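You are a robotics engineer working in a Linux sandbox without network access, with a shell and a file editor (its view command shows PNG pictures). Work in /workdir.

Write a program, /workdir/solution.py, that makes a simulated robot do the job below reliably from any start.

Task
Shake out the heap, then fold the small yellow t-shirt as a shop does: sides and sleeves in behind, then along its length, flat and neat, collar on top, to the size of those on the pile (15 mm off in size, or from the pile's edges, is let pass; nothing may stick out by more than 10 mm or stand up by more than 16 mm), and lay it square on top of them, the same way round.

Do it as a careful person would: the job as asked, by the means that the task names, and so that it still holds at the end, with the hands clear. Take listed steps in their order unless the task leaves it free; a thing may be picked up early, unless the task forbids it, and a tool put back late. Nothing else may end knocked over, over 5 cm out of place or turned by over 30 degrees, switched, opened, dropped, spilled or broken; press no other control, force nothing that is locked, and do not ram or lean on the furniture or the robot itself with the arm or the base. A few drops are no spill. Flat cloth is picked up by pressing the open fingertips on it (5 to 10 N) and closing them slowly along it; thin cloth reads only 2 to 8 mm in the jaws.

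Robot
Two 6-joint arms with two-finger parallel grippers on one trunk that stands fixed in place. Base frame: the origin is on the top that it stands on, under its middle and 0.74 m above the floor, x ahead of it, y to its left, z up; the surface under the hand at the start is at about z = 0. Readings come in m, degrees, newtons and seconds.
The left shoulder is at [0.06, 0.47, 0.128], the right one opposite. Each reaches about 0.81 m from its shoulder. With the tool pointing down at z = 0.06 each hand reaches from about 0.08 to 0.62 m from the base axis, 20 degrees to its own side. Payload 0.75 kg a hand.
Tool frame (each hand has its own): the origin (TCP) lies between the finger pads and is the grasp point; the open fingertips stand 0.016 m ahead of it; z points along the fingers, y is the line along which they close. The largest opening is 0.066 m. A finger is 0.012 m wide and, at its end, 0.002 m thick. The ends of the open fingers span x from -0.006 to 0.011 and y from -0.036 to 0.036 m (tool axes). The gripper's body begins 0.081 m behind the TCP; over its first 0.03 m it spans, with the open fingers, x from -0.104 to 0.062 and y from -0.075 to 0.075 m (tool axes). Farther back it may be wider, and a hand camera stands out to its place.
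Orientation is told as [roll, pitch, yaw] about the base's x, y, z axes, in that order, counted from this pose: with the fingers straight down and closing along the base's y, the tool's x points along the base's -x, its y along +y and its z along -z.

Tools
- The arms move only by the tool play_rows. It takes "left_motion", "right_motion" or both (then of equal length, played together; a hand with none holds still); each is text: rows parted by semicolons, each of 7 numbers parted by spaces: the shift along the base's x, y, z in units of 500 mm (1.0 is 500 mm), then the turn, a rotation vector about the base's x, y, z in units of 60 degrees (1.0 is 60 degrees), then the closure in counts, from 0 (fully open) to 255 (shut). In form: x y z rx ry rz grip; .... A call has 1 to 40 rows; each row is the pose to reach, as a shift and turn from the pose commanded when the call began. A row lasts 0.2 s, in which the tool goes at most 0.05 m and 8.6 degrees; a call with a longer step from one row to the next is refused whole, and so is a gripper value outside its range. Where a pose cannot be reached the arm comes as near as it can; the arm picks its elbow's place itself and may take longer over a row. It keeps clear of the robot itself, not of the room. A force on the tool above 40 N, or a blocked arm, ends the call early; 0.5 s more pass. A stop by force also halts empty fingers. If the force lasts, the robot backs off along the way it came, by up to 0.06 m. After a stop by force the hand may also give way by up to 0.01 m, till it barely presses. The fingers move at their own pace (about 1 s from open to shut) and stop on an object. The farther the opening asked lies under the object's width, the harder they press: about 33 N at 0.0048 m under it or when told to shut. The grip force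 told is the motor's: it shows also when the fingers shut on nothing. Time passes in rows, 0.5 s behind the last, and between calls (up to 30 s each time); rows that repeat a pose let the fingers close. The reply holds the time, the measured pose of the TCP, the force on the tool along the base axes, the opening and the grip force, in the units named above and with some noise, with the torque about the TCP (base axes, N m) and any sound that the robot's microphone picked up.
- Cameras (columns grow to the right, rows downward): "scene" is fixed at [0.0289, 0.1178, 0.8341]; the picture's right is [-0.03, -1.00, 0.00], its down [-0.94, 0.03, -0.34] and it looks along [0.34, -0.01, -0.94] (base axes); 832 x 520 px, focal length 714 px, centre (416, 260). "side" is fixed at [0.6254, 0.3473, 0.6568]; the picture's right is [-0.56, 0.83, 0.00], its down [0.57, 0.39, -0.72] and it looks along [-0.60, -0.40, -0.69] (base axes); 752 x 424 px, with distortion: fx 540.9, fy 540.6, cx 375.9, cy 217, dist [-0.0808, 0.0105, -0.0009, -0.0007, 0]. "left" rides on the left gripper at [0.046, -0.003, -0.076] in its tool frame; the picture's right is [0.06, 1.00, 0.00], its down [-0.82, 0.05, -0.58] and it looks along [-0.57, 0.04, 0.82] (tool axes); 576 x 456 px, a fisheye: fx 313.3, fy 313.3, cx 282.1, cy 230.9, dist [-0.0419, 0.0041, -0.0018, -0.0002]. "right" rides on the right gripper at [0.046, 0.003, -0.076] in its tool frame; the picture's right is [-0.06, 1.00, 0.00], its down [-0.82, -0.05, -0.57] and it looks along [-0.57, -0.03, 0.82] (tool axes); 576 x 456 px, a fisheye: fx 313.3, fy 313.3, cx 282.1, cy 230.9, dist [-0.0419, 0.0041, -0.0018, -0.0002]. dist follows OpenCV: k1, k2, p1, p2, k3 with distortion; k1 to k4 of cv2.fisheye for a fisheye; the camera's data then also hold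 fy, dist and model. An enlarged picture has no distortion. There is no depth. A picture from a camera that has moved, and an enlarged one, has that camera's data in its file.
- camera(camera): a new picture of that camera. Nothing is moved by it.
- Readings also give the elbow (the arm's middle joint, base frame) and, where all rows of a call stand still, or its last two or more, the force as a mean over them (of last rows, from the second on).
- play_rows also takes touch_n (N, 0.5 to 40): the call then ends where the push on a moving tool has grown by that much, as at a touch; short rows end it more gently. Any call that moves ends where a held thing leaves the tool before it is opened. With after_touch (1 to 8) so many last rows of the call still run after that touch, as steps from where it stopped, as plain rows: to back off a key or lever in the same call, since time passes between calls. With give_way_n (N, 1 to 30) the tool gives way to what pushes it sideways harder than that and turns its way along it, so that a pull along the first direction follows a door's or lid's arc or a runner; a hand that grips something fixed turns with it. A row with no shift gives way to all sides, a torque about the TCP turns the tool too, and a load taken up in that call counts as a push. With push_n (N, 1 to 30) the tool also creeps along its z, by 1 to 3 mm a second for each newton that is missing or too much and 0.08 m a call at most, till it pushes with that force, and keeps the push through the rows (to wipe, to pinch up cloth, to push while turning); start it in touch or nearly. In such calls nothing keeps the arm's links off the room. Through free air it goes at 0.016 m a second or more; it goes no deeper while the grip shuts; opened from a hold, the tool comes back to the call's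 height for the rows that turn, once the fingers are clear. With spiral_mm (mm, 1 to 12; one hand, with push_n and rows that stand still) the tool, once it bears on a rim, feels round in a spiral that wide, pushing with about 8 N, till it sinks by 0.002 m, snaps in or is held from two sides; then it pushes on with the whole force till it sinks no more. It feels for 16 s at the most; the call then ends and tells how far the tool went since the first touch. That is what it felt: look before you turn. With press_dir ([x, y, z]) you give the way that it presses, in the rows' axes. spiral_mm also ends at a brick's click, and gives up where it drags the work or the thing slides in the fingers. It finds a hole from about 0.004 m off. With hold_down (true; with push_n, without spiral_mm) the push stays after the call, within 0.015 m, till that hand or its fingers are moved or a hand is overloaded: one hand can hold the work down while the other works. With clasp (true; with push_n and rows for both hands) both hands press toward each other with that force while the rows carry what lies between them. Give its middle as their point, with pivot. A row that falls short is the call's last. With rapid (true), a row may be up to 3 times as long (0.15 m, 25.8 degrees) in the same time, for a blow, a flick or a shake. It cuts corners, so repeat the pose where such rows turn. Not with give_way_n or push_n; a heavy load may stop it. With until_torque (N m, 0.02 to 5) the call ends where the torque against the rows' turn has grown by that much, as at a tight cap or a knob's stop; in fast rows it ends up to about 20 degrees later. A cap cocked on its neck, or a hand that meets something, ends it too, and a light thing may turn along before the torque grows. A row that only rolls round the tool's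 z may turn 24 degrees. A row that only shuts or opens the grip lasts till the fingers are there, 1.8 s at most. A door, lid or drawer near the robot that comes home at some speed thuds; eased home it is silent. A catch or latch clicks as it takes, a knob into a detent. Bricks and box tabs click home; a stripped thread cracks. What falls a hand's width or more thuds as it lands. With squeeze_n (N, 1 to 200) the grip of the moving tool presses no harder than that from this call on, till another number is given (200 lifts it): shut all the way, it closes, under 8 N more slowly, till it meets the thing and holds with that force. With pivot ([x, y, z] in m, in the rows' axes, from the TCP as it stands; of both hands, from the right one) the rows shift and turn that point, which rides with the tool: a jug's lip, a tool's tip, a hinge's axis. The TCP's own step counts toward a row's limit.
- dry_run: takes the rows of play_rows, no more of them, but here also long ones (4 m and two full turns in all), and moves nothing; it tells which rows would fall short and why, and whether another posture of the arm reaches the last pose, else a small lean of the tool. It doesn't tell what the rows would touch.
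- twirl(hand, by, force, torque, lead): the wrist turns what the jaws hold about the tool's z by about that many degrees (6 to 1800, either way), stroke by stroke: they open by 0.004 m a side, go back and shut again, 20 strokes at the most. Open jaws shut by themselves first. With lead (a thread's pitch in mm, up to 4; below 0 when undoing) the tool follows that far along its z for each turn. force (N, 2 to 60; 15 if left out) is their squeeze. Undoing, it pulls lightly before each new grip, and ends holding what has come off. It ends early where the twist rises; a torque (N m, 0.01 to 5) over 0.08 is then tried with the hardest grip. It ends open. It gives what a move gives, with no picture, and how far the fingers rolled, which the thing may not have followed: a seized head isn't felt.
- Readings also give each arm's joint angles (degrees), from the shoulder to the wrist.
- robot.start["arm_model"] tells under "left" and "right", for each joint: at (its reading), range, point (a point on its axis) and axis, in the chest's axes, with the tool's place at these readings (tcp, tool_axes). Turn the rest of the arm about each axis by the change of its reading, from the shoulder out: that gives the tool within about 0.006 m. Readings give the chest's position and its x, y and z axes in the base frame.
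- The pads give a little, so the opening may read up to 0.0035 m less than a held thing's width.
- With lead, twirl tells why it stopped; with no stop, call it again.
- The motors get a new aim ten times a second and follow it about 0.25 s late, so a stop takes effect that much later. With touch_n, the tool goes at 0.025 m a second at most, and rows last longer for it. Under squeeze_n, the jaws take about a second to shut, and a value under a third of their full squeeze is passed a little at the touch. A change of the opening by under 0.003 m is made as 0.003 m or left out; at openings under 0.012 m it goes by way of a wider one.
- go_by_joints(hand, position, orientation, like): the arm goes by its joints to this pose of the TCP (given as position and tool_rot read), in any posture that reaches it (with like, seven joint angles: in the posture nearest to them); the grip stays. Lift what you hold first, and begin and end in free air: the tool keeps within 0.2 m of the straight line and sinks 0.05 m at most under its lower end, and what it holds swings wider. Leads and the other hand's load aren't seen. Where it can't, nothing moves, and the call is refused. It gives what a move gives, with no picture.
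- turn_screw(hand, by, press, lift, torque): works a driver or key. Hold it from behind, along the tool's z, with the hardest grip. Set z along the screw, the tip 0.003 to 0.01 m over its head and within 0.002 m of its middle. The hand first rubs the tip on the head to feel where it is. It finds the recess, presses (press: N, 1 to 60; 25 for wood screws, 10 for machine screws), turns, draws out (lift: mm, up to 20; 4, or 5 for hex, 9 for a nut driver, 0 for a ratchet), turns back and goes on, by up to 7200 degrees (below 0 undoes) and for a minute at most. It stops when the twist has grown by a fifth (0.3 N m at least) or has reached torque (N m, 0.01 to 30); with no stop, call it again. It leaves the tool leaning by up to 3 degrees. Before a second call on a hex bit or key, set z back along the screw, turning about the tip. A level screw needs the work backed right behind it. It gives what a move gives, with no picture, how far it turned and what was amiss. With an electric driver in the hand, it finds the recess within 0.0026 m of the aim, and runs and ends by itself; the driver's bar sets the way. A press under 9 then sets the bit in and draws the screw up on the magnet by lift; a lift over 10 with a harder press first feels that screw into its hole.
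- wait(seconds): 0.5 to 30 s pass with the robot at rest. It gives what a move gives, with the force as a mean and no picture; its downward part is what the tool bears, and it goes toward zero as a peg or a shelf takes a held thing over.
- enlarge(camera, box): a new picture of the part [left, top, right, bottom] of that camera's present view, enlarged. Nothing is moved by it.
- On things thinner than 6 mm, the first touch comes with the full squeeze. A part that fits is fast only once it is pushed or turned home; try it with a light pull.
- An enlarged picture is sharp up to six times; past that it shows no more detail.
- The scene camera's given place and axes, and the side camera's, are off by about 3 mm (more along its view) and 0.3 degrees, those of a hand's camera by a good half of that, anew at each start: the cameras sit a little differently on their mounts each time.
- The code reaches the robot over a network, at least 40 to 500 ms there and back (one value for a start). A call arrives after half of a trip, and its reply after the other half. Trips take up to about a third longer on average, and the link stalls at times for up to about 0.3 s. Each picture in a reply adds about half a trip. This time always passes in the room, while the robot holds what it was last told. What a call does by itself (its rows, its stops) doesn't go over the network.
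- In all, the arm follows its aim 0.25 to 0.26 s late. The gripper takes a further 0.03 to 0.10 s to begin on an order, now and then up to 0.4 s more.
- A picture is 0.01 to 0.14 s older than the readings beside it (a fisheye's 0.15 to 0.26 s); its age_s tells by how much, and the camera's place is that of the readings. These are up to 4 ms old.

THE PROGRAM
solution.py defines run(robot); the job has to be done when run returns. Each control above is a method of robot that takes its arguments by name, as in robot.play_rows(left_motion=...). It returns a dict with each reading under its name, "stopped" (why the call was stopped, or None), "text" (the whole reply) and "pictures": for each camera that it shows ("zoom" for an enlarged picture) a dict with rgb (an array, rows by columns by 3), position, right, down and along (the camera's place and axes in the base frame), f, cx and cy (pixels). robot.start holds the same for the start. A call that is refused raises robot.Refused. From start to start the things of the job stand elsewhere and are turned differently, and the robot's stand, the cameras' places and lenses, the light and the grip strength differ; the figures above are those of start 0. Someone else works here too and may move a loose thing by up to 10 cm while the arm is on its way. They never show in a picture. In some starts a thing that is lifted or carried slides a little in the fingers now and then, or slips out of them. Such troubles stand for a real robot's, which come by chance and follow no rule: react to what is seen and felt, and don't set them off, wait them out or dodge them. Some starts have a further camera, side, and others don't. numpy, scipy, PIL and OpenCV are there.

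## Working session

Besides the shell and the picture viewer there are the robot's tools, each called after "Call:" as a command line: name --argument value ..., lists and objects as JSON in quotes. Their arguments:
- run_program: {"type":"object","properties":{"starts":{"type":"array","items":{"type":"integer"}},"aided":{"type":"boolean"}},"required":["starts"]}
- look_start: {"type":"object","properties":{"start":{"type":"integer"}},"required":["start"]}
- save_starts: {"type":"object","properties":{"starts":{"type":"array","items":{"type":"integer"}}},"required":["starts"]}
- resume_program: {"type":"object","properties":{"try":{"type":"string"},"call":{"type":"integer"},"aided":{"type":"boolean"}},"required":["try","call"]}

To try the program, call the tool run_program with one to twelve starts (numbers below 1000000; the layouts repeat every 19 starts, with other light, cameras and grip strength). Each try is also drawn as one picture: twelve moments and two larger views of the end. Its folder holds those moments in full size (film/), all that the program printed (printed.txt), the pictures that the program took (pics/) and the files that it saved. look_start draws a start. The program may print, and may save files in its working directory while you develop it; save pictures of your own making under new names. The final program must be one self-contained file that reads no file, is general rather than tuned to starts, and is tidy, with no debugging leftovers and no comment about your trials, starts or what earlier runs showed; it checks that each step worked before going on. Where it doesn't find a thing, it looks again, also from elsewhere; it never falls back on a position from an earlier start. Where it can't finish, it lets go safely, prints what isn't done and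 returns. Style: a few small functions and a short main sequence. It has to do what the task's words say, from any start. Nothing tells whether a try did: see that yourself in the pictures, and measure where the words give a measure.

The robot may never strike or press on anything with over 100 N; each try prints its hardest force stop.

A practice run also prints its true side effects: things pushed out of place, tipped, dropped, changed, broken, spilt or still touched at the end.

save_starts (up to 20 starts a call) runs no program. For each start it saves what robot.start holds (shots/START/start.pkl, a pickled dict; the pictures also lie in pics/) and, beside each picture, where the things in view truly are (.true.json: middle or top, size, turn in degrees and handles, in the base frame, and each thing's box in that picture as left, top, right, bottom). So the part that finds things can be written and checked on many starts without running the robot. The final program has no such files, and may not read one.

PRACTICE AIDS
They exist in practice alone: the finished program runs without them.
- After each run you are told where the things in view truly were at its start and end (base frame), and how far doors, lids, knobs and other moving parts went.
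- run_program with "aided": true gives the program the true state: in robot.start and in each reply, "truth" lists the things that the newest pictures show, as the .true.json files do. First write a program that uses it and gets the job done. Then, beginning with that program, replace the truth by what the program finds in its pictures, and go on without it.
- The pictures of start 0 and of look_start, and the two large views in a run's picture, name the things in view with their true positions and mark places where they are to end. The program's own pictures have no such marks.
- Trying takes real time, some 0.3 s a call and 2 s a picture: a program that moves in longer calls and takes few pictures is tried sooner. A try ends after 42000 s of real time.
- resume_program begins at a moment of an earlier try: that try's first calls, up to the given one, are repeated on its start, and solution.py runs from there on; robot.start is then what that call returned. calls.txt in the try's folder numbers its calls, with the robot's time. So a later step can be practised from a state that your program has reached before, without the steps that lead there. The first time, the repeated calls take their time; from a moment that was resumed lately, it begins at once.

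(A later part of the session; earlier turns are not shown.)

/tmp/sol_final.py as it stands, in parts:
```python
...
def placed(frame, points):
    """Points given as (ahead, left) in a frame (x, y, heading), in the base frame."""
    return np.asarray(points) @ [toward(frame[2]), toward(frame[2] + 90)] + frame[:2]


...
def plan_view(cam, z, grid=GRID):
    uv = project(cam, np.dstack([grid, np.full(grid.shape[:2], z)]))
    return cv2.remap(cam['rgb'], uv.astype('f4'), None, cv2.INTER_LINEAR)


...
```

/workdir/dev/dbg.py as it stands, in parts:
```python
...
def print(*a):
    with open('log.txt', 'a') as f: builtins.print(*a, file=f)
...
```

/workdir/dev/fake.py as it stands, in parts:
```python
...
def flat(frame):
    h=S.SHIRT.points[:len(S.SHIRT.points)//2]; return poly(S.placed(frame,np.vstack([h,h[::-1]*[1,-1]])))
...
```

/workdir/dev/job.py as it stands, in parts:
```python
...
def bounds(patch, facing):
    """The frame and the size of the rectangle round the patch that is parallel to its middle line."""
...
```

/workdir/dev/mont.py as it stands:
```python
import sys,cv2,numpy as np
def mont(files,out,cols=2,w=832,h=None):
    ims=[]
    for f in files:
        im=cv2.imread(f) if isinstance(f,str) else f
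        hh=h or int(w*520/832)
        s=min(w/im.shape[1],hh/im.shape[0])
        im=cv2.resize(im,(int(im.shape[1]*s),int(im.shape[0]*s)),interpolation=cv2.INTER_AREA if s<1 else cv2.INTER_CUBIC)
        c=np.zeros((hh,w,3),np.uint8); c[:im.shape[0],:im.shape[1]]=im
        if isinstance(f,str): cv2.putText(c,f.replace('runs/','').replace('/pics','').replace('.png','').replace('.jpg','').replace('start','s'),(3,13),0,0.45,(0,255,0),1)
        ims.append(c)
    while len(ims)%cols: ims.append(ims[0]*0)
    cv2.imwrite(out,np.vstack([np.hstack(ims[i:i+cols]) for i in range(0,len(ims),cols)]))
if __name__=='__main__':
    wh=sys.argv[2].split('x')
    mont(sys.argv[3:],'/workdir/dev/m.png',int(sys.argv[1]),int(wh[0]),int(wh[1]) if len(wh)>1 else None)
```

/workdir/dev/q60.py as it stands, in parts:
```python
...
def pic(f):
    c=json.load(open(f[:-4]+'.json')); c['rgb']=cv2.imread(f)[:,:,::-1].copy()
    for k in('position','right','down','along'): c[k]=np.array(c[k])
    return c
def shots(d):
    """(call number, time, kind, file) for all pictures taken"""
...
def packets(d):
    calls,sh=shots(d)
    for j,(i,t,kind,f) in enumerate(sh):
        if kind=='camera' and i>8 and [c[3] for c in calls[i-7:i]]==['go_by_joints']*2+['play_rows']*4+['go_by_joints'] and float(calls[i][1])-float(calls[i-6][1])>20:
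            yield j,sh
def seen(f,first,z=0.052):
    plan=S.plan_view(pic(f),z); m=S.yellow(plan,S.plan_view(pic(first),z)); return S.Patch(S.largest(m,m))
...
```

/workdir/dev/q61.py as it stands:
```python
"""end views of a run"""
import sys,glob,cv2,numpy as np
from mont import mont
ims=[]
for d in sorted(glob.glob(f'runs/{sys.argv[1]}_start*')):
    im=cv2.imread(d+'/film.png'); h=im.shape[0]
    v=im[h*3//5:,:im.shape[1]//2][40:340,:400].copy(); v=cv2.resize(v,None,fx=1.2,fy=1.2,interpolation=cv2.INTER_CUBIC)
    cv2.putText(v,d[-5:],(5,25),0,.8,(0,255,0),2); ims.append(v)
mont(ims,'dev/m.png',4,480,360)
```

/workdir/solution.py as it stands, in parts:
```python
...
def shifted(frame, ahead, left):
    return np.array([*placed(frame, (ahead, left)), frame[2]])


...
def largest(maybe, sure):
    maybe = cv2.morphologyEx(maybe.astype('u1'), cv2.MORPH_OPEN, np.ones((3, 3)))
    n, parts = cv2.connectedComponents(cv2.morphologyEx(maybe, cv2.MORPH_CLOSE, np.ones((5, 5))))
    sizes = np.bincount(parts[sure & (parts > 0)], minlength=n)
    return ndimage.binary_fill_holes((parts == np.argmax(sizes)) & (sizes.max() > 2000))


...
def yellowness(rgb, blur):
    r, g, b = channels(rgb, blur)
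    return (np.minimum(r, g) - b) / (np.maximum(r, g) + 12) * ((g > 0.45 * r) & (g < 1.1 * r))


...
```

View /workdir/dev/m.png

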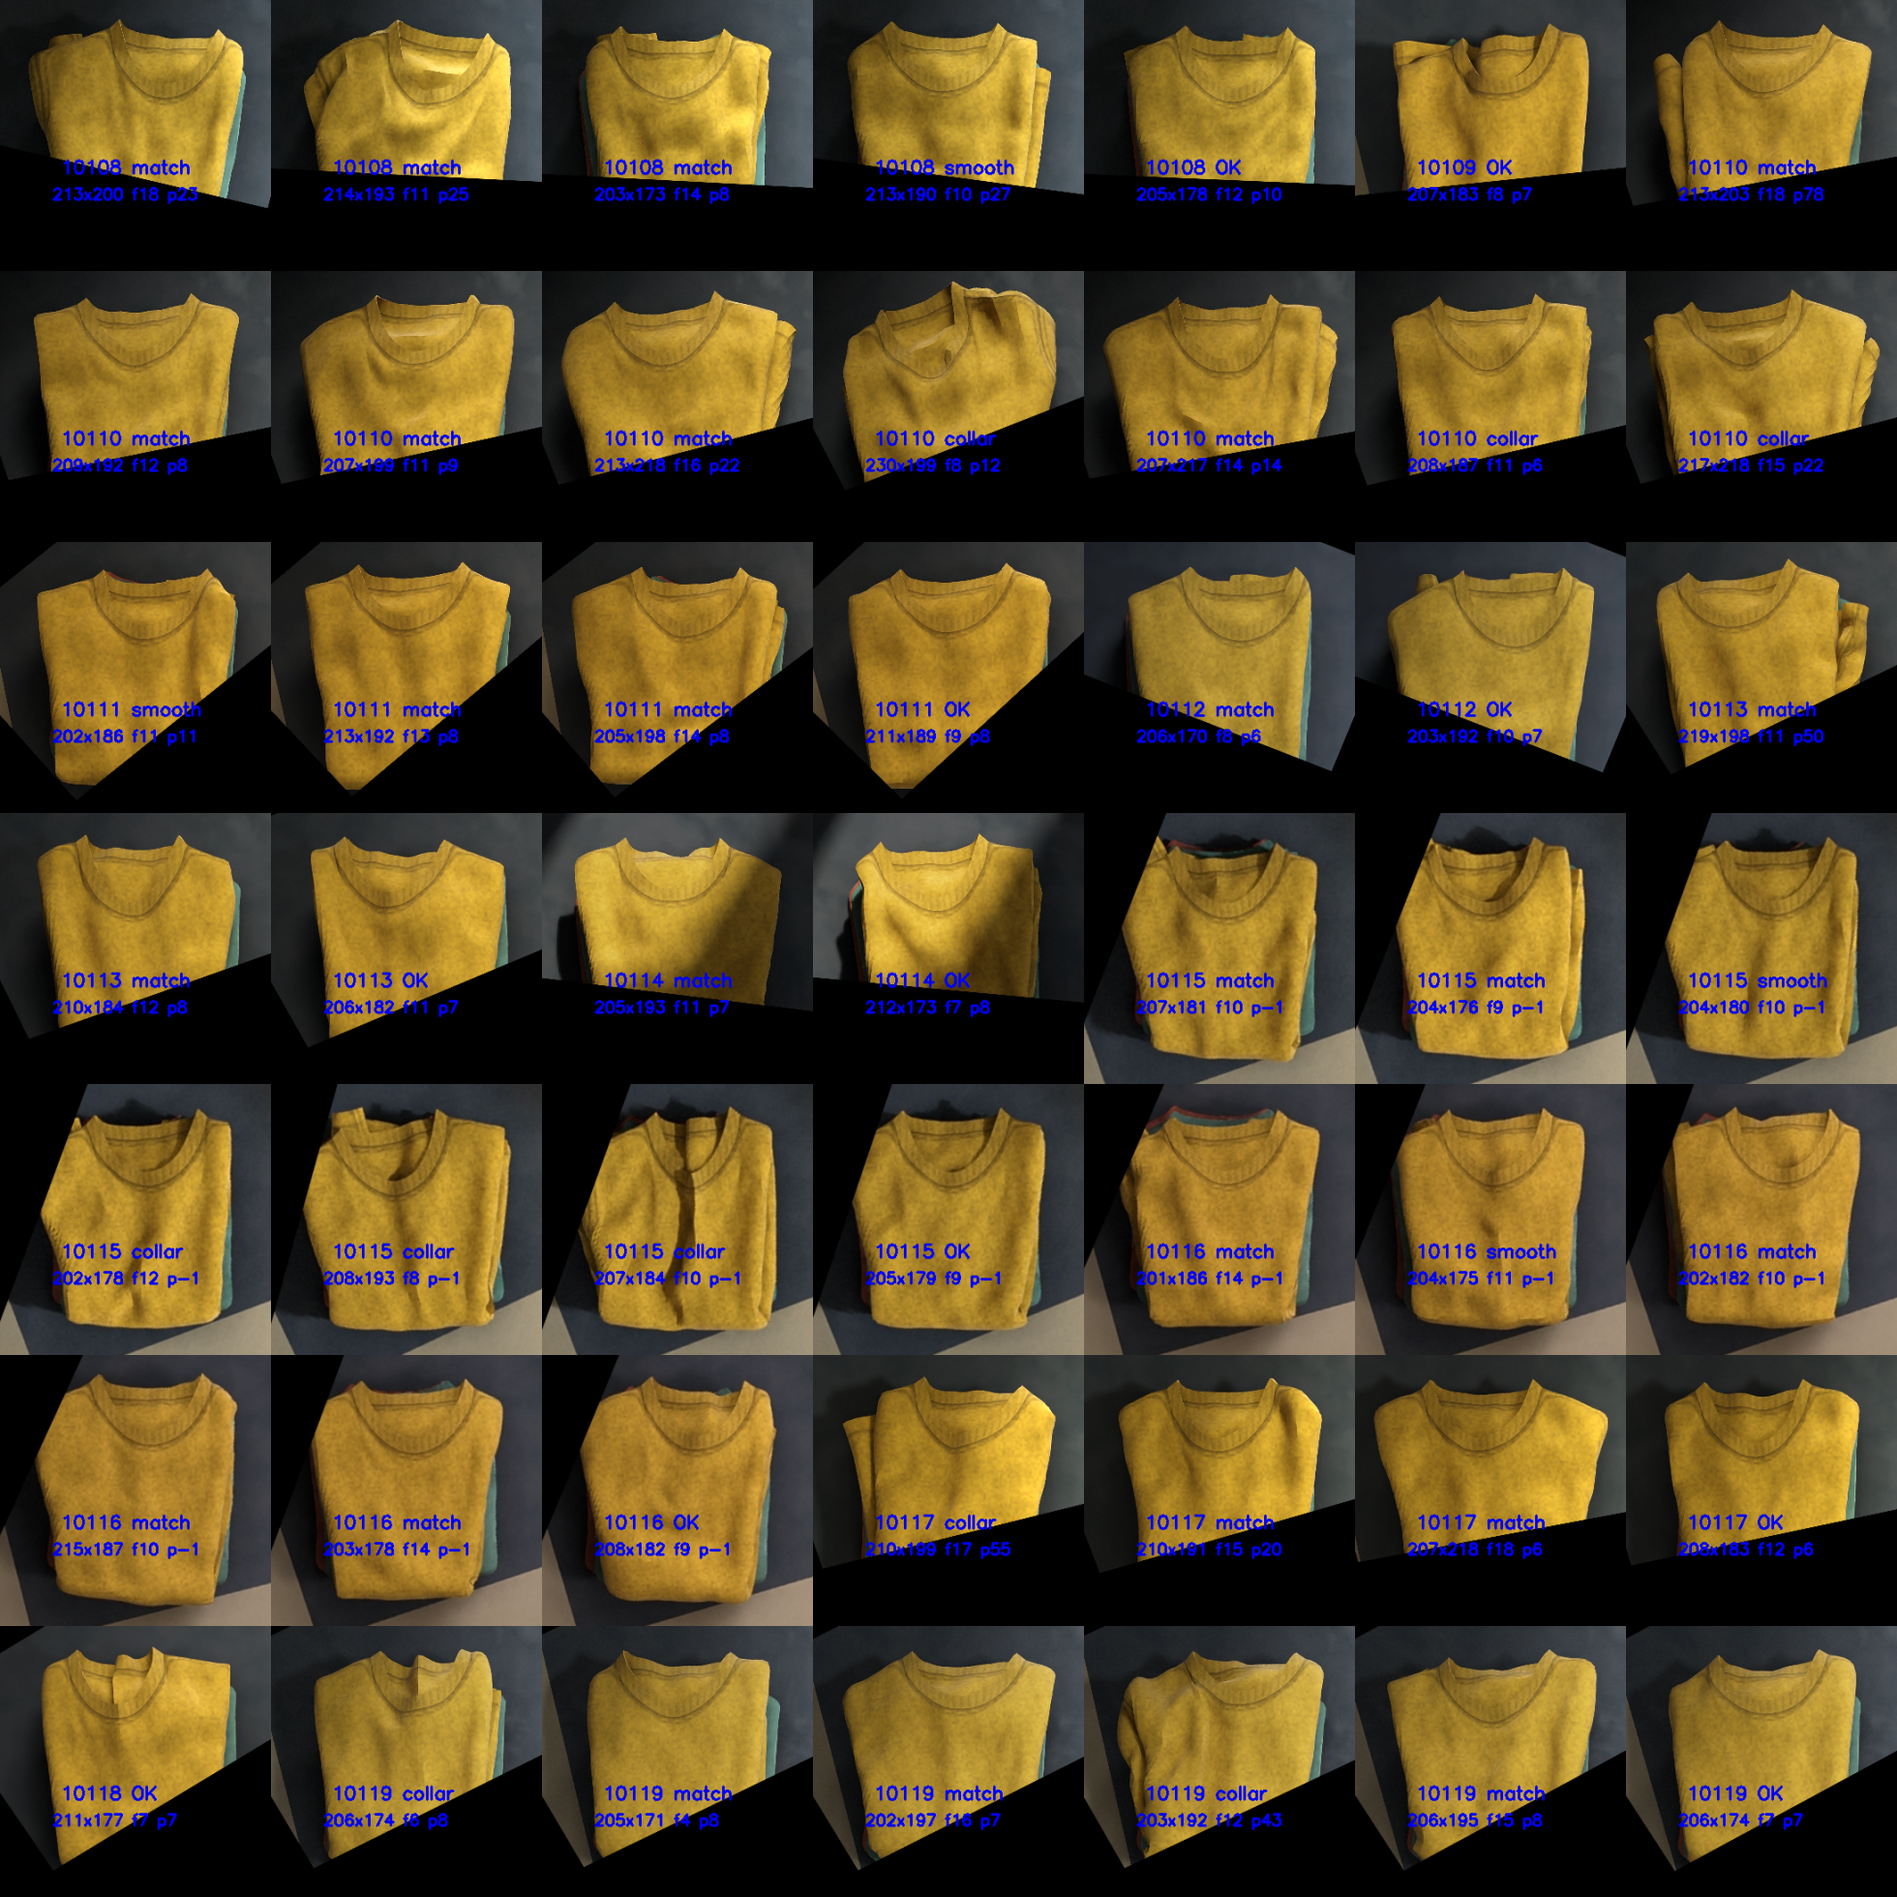

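```bash
cd /workdir; cat > dev/q70.py <<'EOF'
"""accepted packets, large, with a 10 mm grid"""
import sys,glob,cv2,numpy as np
sys.path.insert(0,'/workdir'); sys.path.insert(0,'/workdir/dev')
from q60 import *
ims=[]
for d in sorted(glob.glob(f'runs/{sys.argv[1]}_start*')):
    j,sh=list(packets(d))[-1]
    f=sh[j][3]; p=seen(f,sh[0][3]); fr,size=S.bounds(p,-15)
    zs=[s[3] for s in sh[j:j+8] if s[2]=='enlarge']
    print(d,[os.path.basename(s[3]) for s in sh[j:j+9]])
    z=zs[-1] if len(zs)>1 else f
    st=0.0005
    plan=S.plan_view(pic(z),0.052,placed(fr,np.dstack(np.mgrid[0.12:-0.12:-st,0.12:-0.12:-st])))
    im=(plan[:,:,::-1]*(180/np.median(plan[150:300,150:300,0]))).clip(0,255).astype('u1').copy()
    for k in range(0,480,20):
        cv2.line(im,(k,0),(k,6),(255,255,255),1); cv2.line(im,(0,k),(6,k),(255,255,255),1)
    cv2.rectangle(im,(240-180,240-199),(240+180,240+199),(0,255,0),1)
    cv2.putText(im,d[-5:],(190,300),0,.8,(255,0,0),2); ims.append(im)
mont(ims,'dev/m2.png',4,480,480)
EOF
python3 dev/q70.py 040; cd dev; cd ..; PYTHONPATH=dev python3 dev/q61.py 040; ls runs/040_start10109 runs/040_start10109/film
```

```text
runs/040_start10108 ['991_scene.png', '992_scene.png', '993_zoom.png', '994_scene.png', '995_zoom.png', '999_scene.png', '1003_scene.png']
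runs/040_start10109 ['159_scene.png', '160_scene.png', '161_zoom.png', '162_scene.png', '163_zoom.png', '167_scene.png', '171_scene.png', '172_side.png', '174_left.png']
runs/040_start10110 ['1240_scene.png', '1241_scene.png', '1242_zoom.png', '1250_scene.png', '1254_scene.png', '1258_scene.png', '1263_scene.png', '1268_scene.png', '1270_scene.png']
runs/040_start10111 ['705_scene.png', '706_scene.png', '707_zoom.png', '708_scene.png', '709_zoom.png', '713_scene.png', '717_scene.png']
runs/040_start10112 ['457_scene.png', '458_scene.png', '459_zoom.png', '460_scene.png', '461_zoom.png', '465_scene.png', '469_scene.png', '473_scene.png']
runs/040_start10113 ['690_scene.png', '691_scene.png', '692_zoom.png', '693_scene.png', '694_zoom.png', '698_scene.png', '702_scene.png', '706_scene.png']
runs/040_start10114 ['390_scene.png', '391_scene.png', '392_zoom.png', '393_scene.png', '394_zoom.png', '398_scene.png', '402_scene.png', '404_scene.png', '410_scene.png']
runs/040_start10115 ['1282_scene.png', '1283_side.png', '1284_scene.png', '1285_zoom.png', '1286_scene.png', '1287_zoom.png', '1291_scene.png', '1292_side.png', '1294_left.png']
runs/040_start10116 ['1258_scene.png', '1259_side.png', '1260_scene.png', '1261_zoom.png', '1262_scene.png', '1263_zoom.png', '1267_scene.png', '1268_side.png', '1272_scene.png']
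runs/040_start10117 ['640_scene.png', '641_scene.png', '642_zoom.png', '643_scene.png', '644_zoom.png', '648_scene.png', '652_scene.png']
runs/040_start10118 ['224_scene.png', '225_scene.png', '226_zoom.png', '227_scene.png', '228_zoom.png', '232_scene.png', '236_scene.png', '240_scene.png']
runs/040_start10119 ['939_scene.png', '940_scene.png', '941_zoom.png', '942_scene.png', '943_zoom.png', '947_scene.png', '951_scene.png']
runs/040_start10109:
calls.txt
film
film.png
pics
printed.txt
solution.py

runs/040_start10109/film:
00_0s.png
01_20s.png
02_57s.png
03_76s.png
04_98s.png
05_131s.png
06_161s.png
07_197s.png
08_221s.png
09_258s.png
10_307s.png
11_333s.png
Traceback (most recent call last):
  File "/workdir/dev/q61.py", line 2, in <module>
    import sys,glob,cv2,numpy as np
ModuleNotFoundError: No module named 'cv2'
```

View /workdir/dev/m2.png

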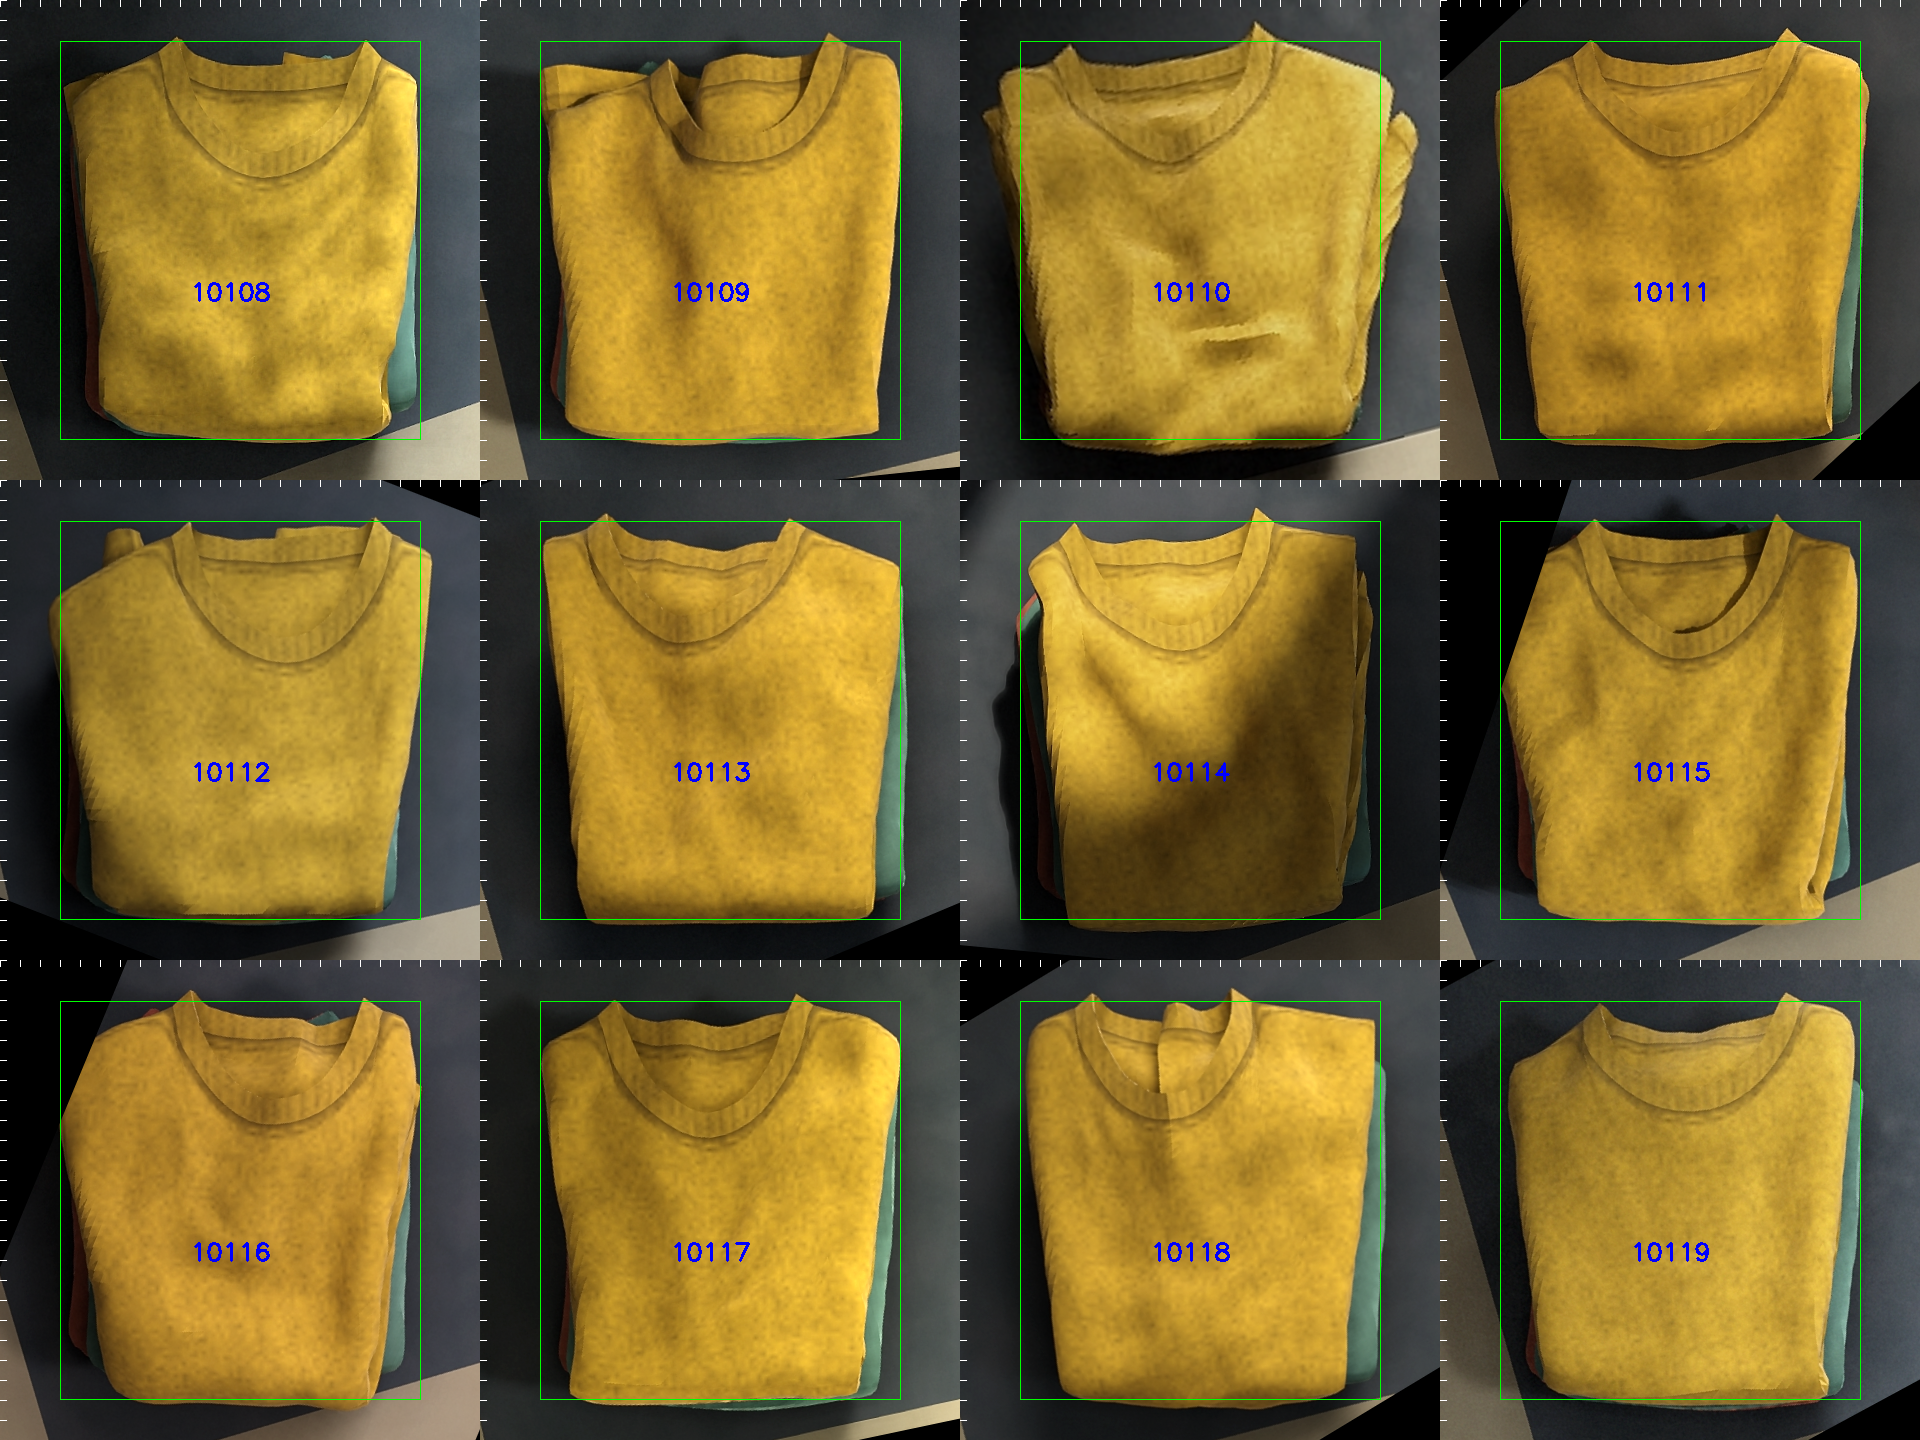

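View /workdir/dev/m.png

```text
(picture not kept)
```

```bash
cd /workdir; python3 dev/q61.py 040; ls -ld --time-style=full-iso runs/03[5-9]_* runs/040* | awk '{print $6,$7,$9}' | awk 'NR%4==1'; ls runs | sed 's/_.*//' | uniq -c | tr '\n' ' '; nproc
```

```text
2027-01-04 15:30:22.410915928 runs/035_start1983
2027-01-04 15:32:24.094921745 runs/035_start3929
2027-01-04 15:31:20.506918705 runs/035_start5969
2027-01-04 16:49:49.871143842 runs/036_start1983
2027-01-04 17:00:12.223173594 runs/036_start3929
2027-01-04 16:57:16.479165193 runs/036_start5969
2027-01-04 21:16:09.218210994 runs/037_start10070
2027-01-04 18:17:58.583396676 runs/037_start10074
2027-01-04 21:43:06.182288295 runs/037_start10078
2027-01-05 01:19:36.078909294 runs/039_start10096
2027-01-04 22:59:52.306508497 runs/039_start10100
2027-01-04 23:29:21.182593060 runs/039_start10104
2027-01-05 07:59:47.468057189 runs/040_start10108
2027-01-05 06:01:01.583716527 runs/040_start10112
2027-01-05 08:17:41.360108528 runs/040_start10116
      1 002       1 003       4 005       8 006      12 007      12 008       1 009       1 010       1 011       6 012      12 013       3 014      12 015      12 016      12 017      12 018      12 020      12 021       8 022       3 023      12 024      12 025      12 026      12 027      12 028      12 029      12 030      12 031      12 032      12 033      12 034      12 035      12 036      12 037      12 039      12 040 2
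```

View /workdir/dev/m.png

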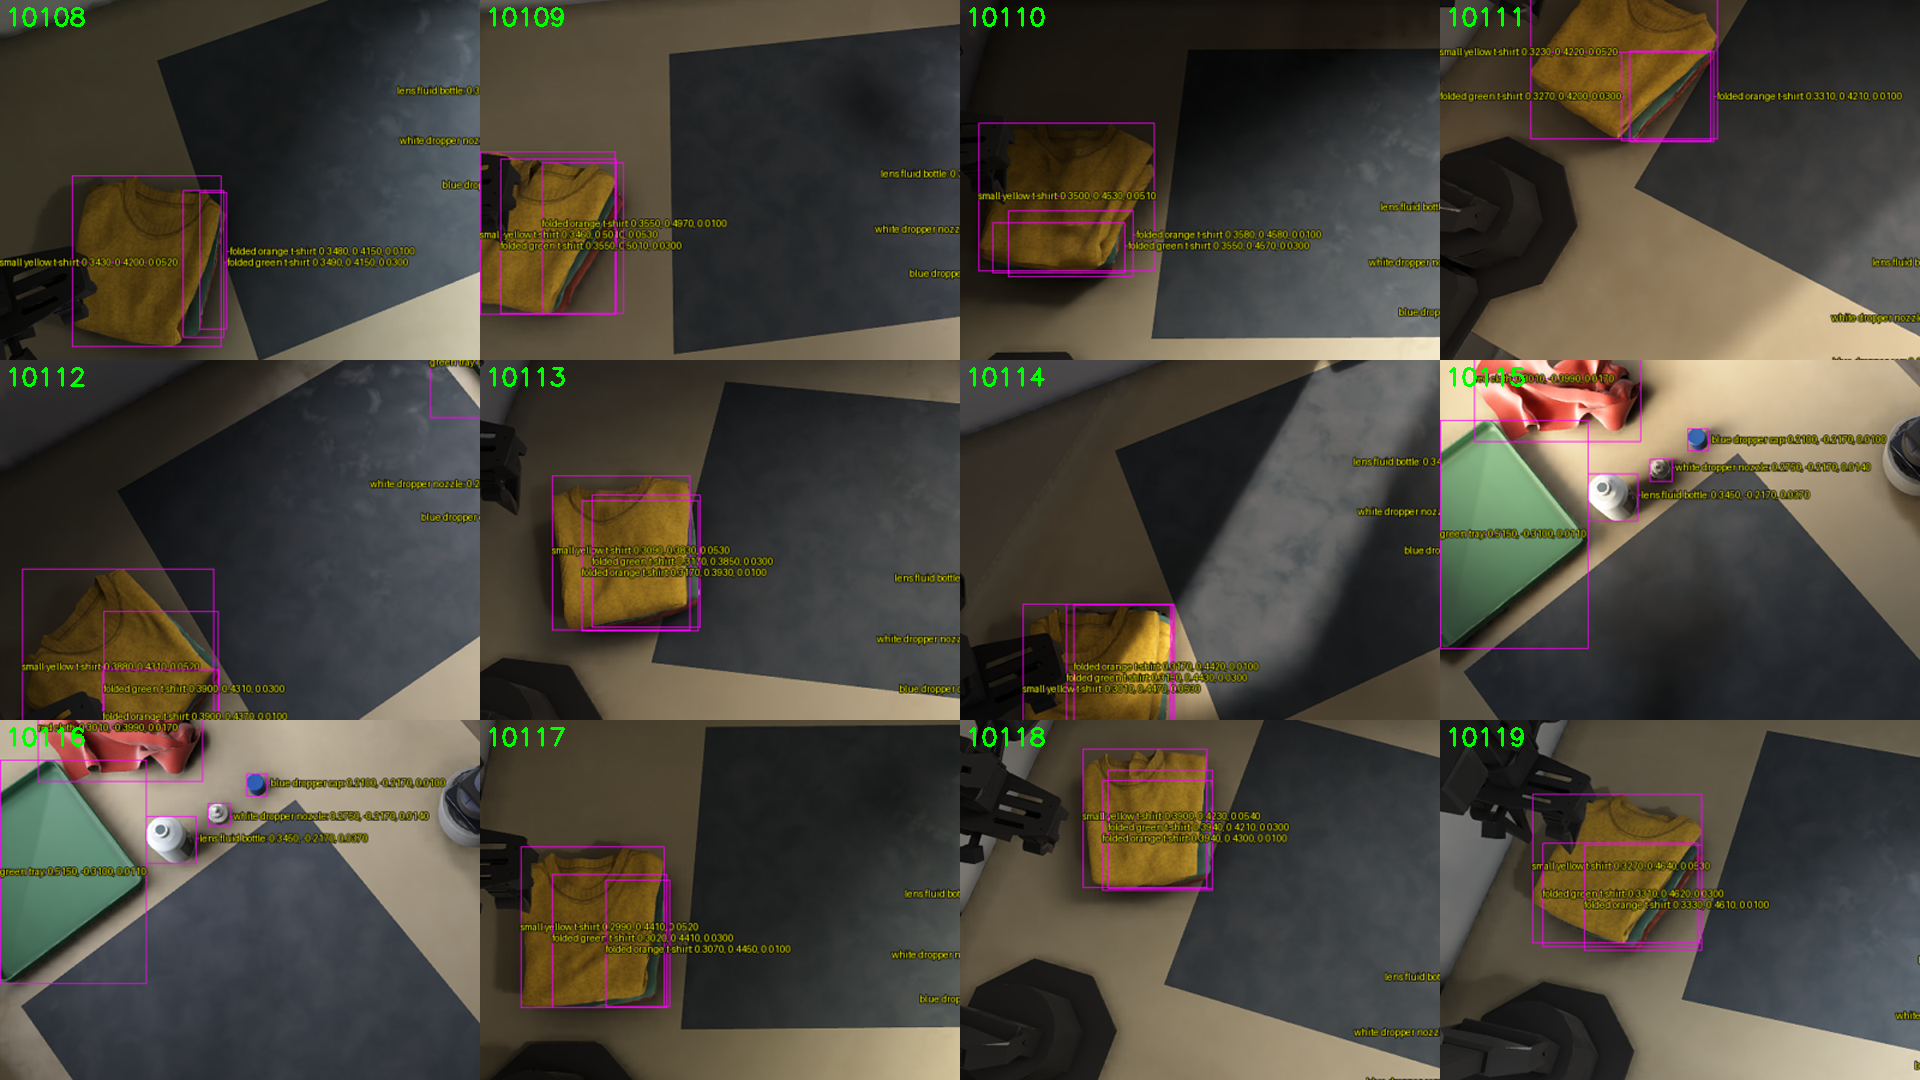

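```bash
cd /workdir; cat > dev/q71.py <<'EOF'
"""strip width against packet size and verdict"""
import glob,re,numpy as np
rows=[]
for r in ('037','039','040'):
  for d in sorted(glob.glob(f'runs/{r}_start*')):
    P=open(d+'/printed.txt').read().split('\n'); k=0
    for i,l in enumerate(P):
        m=re.match(r'Sides folded in to (\d+) mm, the collar ([+-]\d+)',l)
        if m: s=(int(m[1]),int(m[2])); k+=1
        m=re.match(r'Folded to (\d+) x (\d+) mm, up to (\d+)',l)
        if m: rows.append((int(r),int(d[-5:]),k,*s,int(m[1]),int(m[2]),int(m[3]),P[i+1].startswith('Done')))
R=np.array(rows,float)
for r in (37,39,40):
    Q=R[R[:,0]==r]
    if len(Q): print(r,len(Q),'strip %.1f±%.1f lop %.1f±%.1f len %.1f±%.1f wid %.1f±%.1f spread %.1f±%.1f ok %.2f'%(Q[:,3].mean(),Q[:,3].std(),Q[:,4].mean(),Q[:,4].std(),Q[:,5].mean(),Q[:,5].std(),Q[:,6].mean(),Q[:,6].std(),(Q[:,6]-Q[:,3]).mean(),(Q[:,6]-Q[:,3]).std(),Q[:,8].mean()), 'first', Q[Q[:,2]==1][:,[3,5,6,8]].mean(0))
Q=R[R[:,0]>37]
for lo,hi in (130,141),(141,144),(144,147),(147,150),(150,153),(153,170):
    q=Q[(Q[:,3]>=lo)&(Q[:,3]<hi)]; print(lo,hi,len(q),'wid %.0f±%.0f ok %.2f'%(q[:,6].mean(),q[:,6].std(),q[:,8].mean()))
print(np.polyfit(Q[:,3],Q[:,6],1))
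EOF
python3 dev/q71.py; diff dev/solution_038.py dev/solution_040.py
```

```text
37 27 strip 145.2±5.4 lop 2.1±8.6 len 208.7±4.4 wid 187.7±9.2 spread 42.5±8.3 ok 0.30 first [144.88888889 206.88888889 185.11111111   0.44444444]
39 23 strip 143.9±5.3 lop 0.2±9.3 len 206.7±3.3 wid 179.3±8.3 spread 35.4±7.0 ok 0.52 first [145.375 207.875 177.      0.5  ]
40 49 strip 147.3±5.5 lop 0.4±7.8 len 208.5±5.4 wid 190.8±11.8 spread 43.5±10.3 ok 0.22 first [1.457e+02 2.090e+02 1.893e+02 1.000e-01]
130 141 15 wid 180±11 ok 0.33
141 144 11 wid 181±9 ok 0.36
144 147 11 wid 185±11 ok 0.36
147 150 14 wid 188±5 ok 0.29
150 153 12 wid 194±13 ok 0.42
153 170 9 wid 199±12 ok 0.11
[ 1.16976587 16.07923451]
453c453
<     """How clearly a seam curves as deep below the shirt's far end as the collar's does in front; None where it can't be seen."""
---
>     """How clearly the collar's front seam shows below the shirt's far end; 0 if cloth sticks out beside it, None if out of view."""
456c456,457
<     edge = np.argmax(largest(cloth, cloth).any(1))
---
>     shirt = largest(cloth, cloth)
>     edge = np.argmax(shirt.any(1))
462c463,465
<     return np.percentile(seams, 30, axis=-1).max() / np.median(abs(dark[80:]))
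---
>     clearness = np.percentile(seams, 30, axis=-1) / np.median(abs(dark[80:]))
>     far_end = 0.09 - step * np.flatnonzero(shirt[edge + 8]) - middle[..., 0].flat[clearness.argmax()]
>     return clearness.max() if all(abs(far_end) < 0.067) else 0
621c624
< STRIP = 0.146                              # the width with the sides folded in; it spreads to the pile's when folded across
---
> STRIP = 0.148                              # the width with the sides folded in; it spreads to the pile's when folded across
623c626
< LENGTH = 0.206                             # of the upper half, to cover the hem
---
> LENGTH = 0.208                             # of the upper half, to cover the hem
643c646
<         self.half = Setting(0.0705)        # their distance from it at the chest
---
>         self.half = Setting(0.0715)        # their distance from it at the chest
645c648
<         self.upper = Setting(0.194)        # from the top of the collar to the fold across
---
>         self.upper = Setting(0.196)        # from the top of the collar to the fold across
656c659
<     return max(np.interp(worked, (1000, 3500), (0, 1)), np.interp(clock_after_next, (17000, 36000), (0, 1)))
---
>     return max(np.interp(worked, (1000, 3500), (0, 1)), np.interp(clock_after_next, (17000, 22000), (0, 1)))
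715,717c718,720
<     aims.middle.correct(-np.clip(lopsided, -0.02, 0.02))
<     aims.half.correct((width - STRIP) / 2)
<     aims.taper.correct(np.clip(np.polyfit(along, (left - right) / 2, 1)[0] - TAPER, -0.03, 0.03))
---
>     aims.middle.correct(-np.clip(lopsided, -0.012, 0.012))
>     aims.half.correct(np.clip(width - STRIP, -0.012, 0.012) / 2)
>     aims.taper.correct(np.clip(np.polyfit(along, (left - right) / 2, 1)[0] - TAPER, -0.02, 0.02))
756c759
<     return 0.75 * (ahead.max() - 0.104), (left.max() + left.min()) / 2 + 0.003, np.ptp(left)
---
>     return 0.75 * (ahead.max() - 0.105), (left.max() + left.min()) / 2 + 0.003, np.ptp(left)
770c773
<     mend = np.array([aims.ahead.value, 0.002, 0])
---
>     mend = np.array([aims.ahead.value, 0.004, 0])
802,807c805,811
<     excess = size - PILE_SIZE - 0.002                      # an outline is seen a millimetre too wide all round
<     aims.half.correct(np.clip(excess[1], -0.025, 0.025) / 4)
<     if not collar_on_top(arms, shifted(frame, size[0] / 2, 0), 0.055):
<         raise Mishap('the collar does not lie neatly on top')
<     aims.upper.correct(np.clip(size[0] - LENGTH, -0.007, 0.007))
<     if max(*abs(excess), *flare - 0.001, abs(overhang).max()) > 0.011 + 0.003 * haste(arms) or abs(frame[2] - pile[2]) > 7:
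---
>     excess = size - PILE_SIZE - 0.003                      # an outline is seen a little too wide all round
>     collar_shows = collar_on_top(arms, shifted(frame, size[0] / 2, 0), 0.055)
>     aims.half.correct(np.clip(excess[1], -0.02, 0.02) / 4)
>     aims.upper.correct(np.clip(size[0] - LENGTH, -0.006, 0.006) if collar_shows else -0.006)
>     if not collar_shows:
>         raise Mishap('the collar end does not lie neatly over the hem')
>     if max(*abs(excess), *flare - 0.001, abs(overhang - 0.001).max()) > 0.011 + 0.003 * haste(arms) or abs(frame[2] - pile[2]) > 7:
```

```bash
cd /workdir; cat > dev/q72.py <<'EOF'
"""drop from each collar tip to the outline beside it, for all packets; number of lays"""
import sys,glob,cv2,numpy as np,pickle,re
sys.path.insert(0,'/workdir'); sys.path.insert(0,'/workdir/dev')
from q60 import *
from scipy import ndimage
from solution import plan_view,yellowness,largest
def neck(picture, frame, z, step=0.0005):
    plan = plan_view(picture, z, placed(frame, np.dstack(np.mgrid[0.03:-0.12:-step, 0.09:-0.09:-step])))
    cloth = yellowness(plan, 2) > 0.25
    shirt = largest(cloth, cloth)
    edge = np.argmax(shirt.any(1))
    if not 10 < edge < 130 or not plan[edge - 10, 180].any() or cloth[edge + 80:edge + 160, 100:260].mean() < 0.98:
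        return None
    dark = ndimage.gaussian_filter(np.log(plan[edge:edge + 170, 70:290, 1] + 10.0), (1.3, 3), order=(2, 0))
    depth, middle, radius, across = np.mgrid[0.053:0.079:step, -0.028:0.028:29j, 0.035:0.06:4j, -0.026:0.026:27j]
    seams = ndimage.map_coordinates(dark, [(depth - across ** 2 / (2 * radius)) / step, (0.055 - middle - across) / step], order=1)
    clearness = np.percentile(seams, 30, axis=-1) / np.median(abs(dark[80:]))
    mid=middle[..., 0].flat[clearness.argmax()]
    old=all(abs(0.09 - step * np.flatnonzero(shirt[edge + 8]) - mid)<0.067)
    back, left = (np.argwhere(shirt) * (step, -step) + (0, 0.09 - mid)).T
    drop=[back[s*left>0.072].min(initial=1)-back[s*left>0].min() for s in (1,-1)]
    return clearness.max(),old,np.array(drop)*1000,plan
out=[]
for r in ('037','039','040'):
  for d in sorted(glob.glob(f'runs/{r}_start*')):
    P=open(d+'/printed.txt').read().split('\n'); res=[]
    for i,l in enumerate(P):
        m=re.match(r'Sides folded in to (\d+)',l)
        if m: s=int(m[1])
        m=re.match(r'Folded to (\d+) x (\d+)',l)
        if m: res.append((s,int(m[1]),int(m[2]),P[i+1].startswith('Done')))
    calls,_=shots(d)
    for (j,sh),x in zip(packets(d),res):
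        f=sh[j][3]; p=seen(f,sh[0][3]); fr,size=S.bounds(p,-15)
        z=[s[3] for s in sh[j:j+4] if s[2]=='enlarge']
        i=sh[j][0]-8; lays=0
        while calls[i][3]!='go_by_joints':
            lays+=calls[i][3]=='camera' and calls[i-1][3]!='camera'; i-=1
        n=neck(pic(z[0]),shifted(fr,size[0]/2,0),0.055) if z else None
        out.append((r,d[-5:],x,lays,n))
pickle.dump(out,open('dev/q72.pkl','wb'))
for r in ('037','039','040'):
    for k in (1,2,3,4):
        q=np.array([o[2] for o in out if o[0]==r and o[3]==k],float)
        if len(q): print(r,'lays',k,'n',len(q),'strip %.0f len %.0f wid %.0f spread %.0f ok %.2f'%(q[:,0].mean(),q[:,1].mean(),q[:,2].mean(),(q[:,2]-q[:,0]).mean(),q[:,3].mean()))
ims=[]
for o in sorted((o for o in out if o[4]),key=lambda o:o[4][2].min())[:35]:
    c,old,drop,plan=o[4]; im=(plan[:220,:,::-1]*(180/np.median(plan[150:220,100:260,0]))).clip(0,255).astype('u1').copy()
    cv2.putText(im,f'{o[1]} {"OK" if o[2][3] else "rej"} old={int(old)} d={drop.min():.1f} L{o[2][1]}',(10,210),0,.6,(255,0,0),2); ims.append(im)
mont(ims,'dev/m.png',5,360,220)
print(len(out),sum(o[4] is not None for o in out))
EOF
time python3 dev/q72.py
```

```text
037 lays 2 n 12 strip 148 len 209 wid 190 spread 43 ok 0.25
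037 lays 3 n 13 strip 144 len 208 wid 187 spread 43 ok 0.38
037 lays 4 n 1 strip 148 len 211 wid 194 spread 46 ok 0.00
039 lays 2 n 6 strip 146 len 206 wid 182 spread 36 ok 0.67
039 lays 3 n 9 strip 144 len 206 wid 184 spread 39 ok 0.67
039 lays 4 n 3 strip 146 len 210 wid 181 spread 36 ok 0.67
040 lays 2 n 31 strip 149 len 209 wid 194 spread 46 ok 0.19
040 lays 3 n 15 strip 145 len 208 wid 186 spread 41 ok 0.20
040 lays 4 n 2 strip 146 len 204 wid 183 spread 38 ok 1.00
99 85
real	0m18.038s
user	0m17.258s
sys	0m1.435s
```

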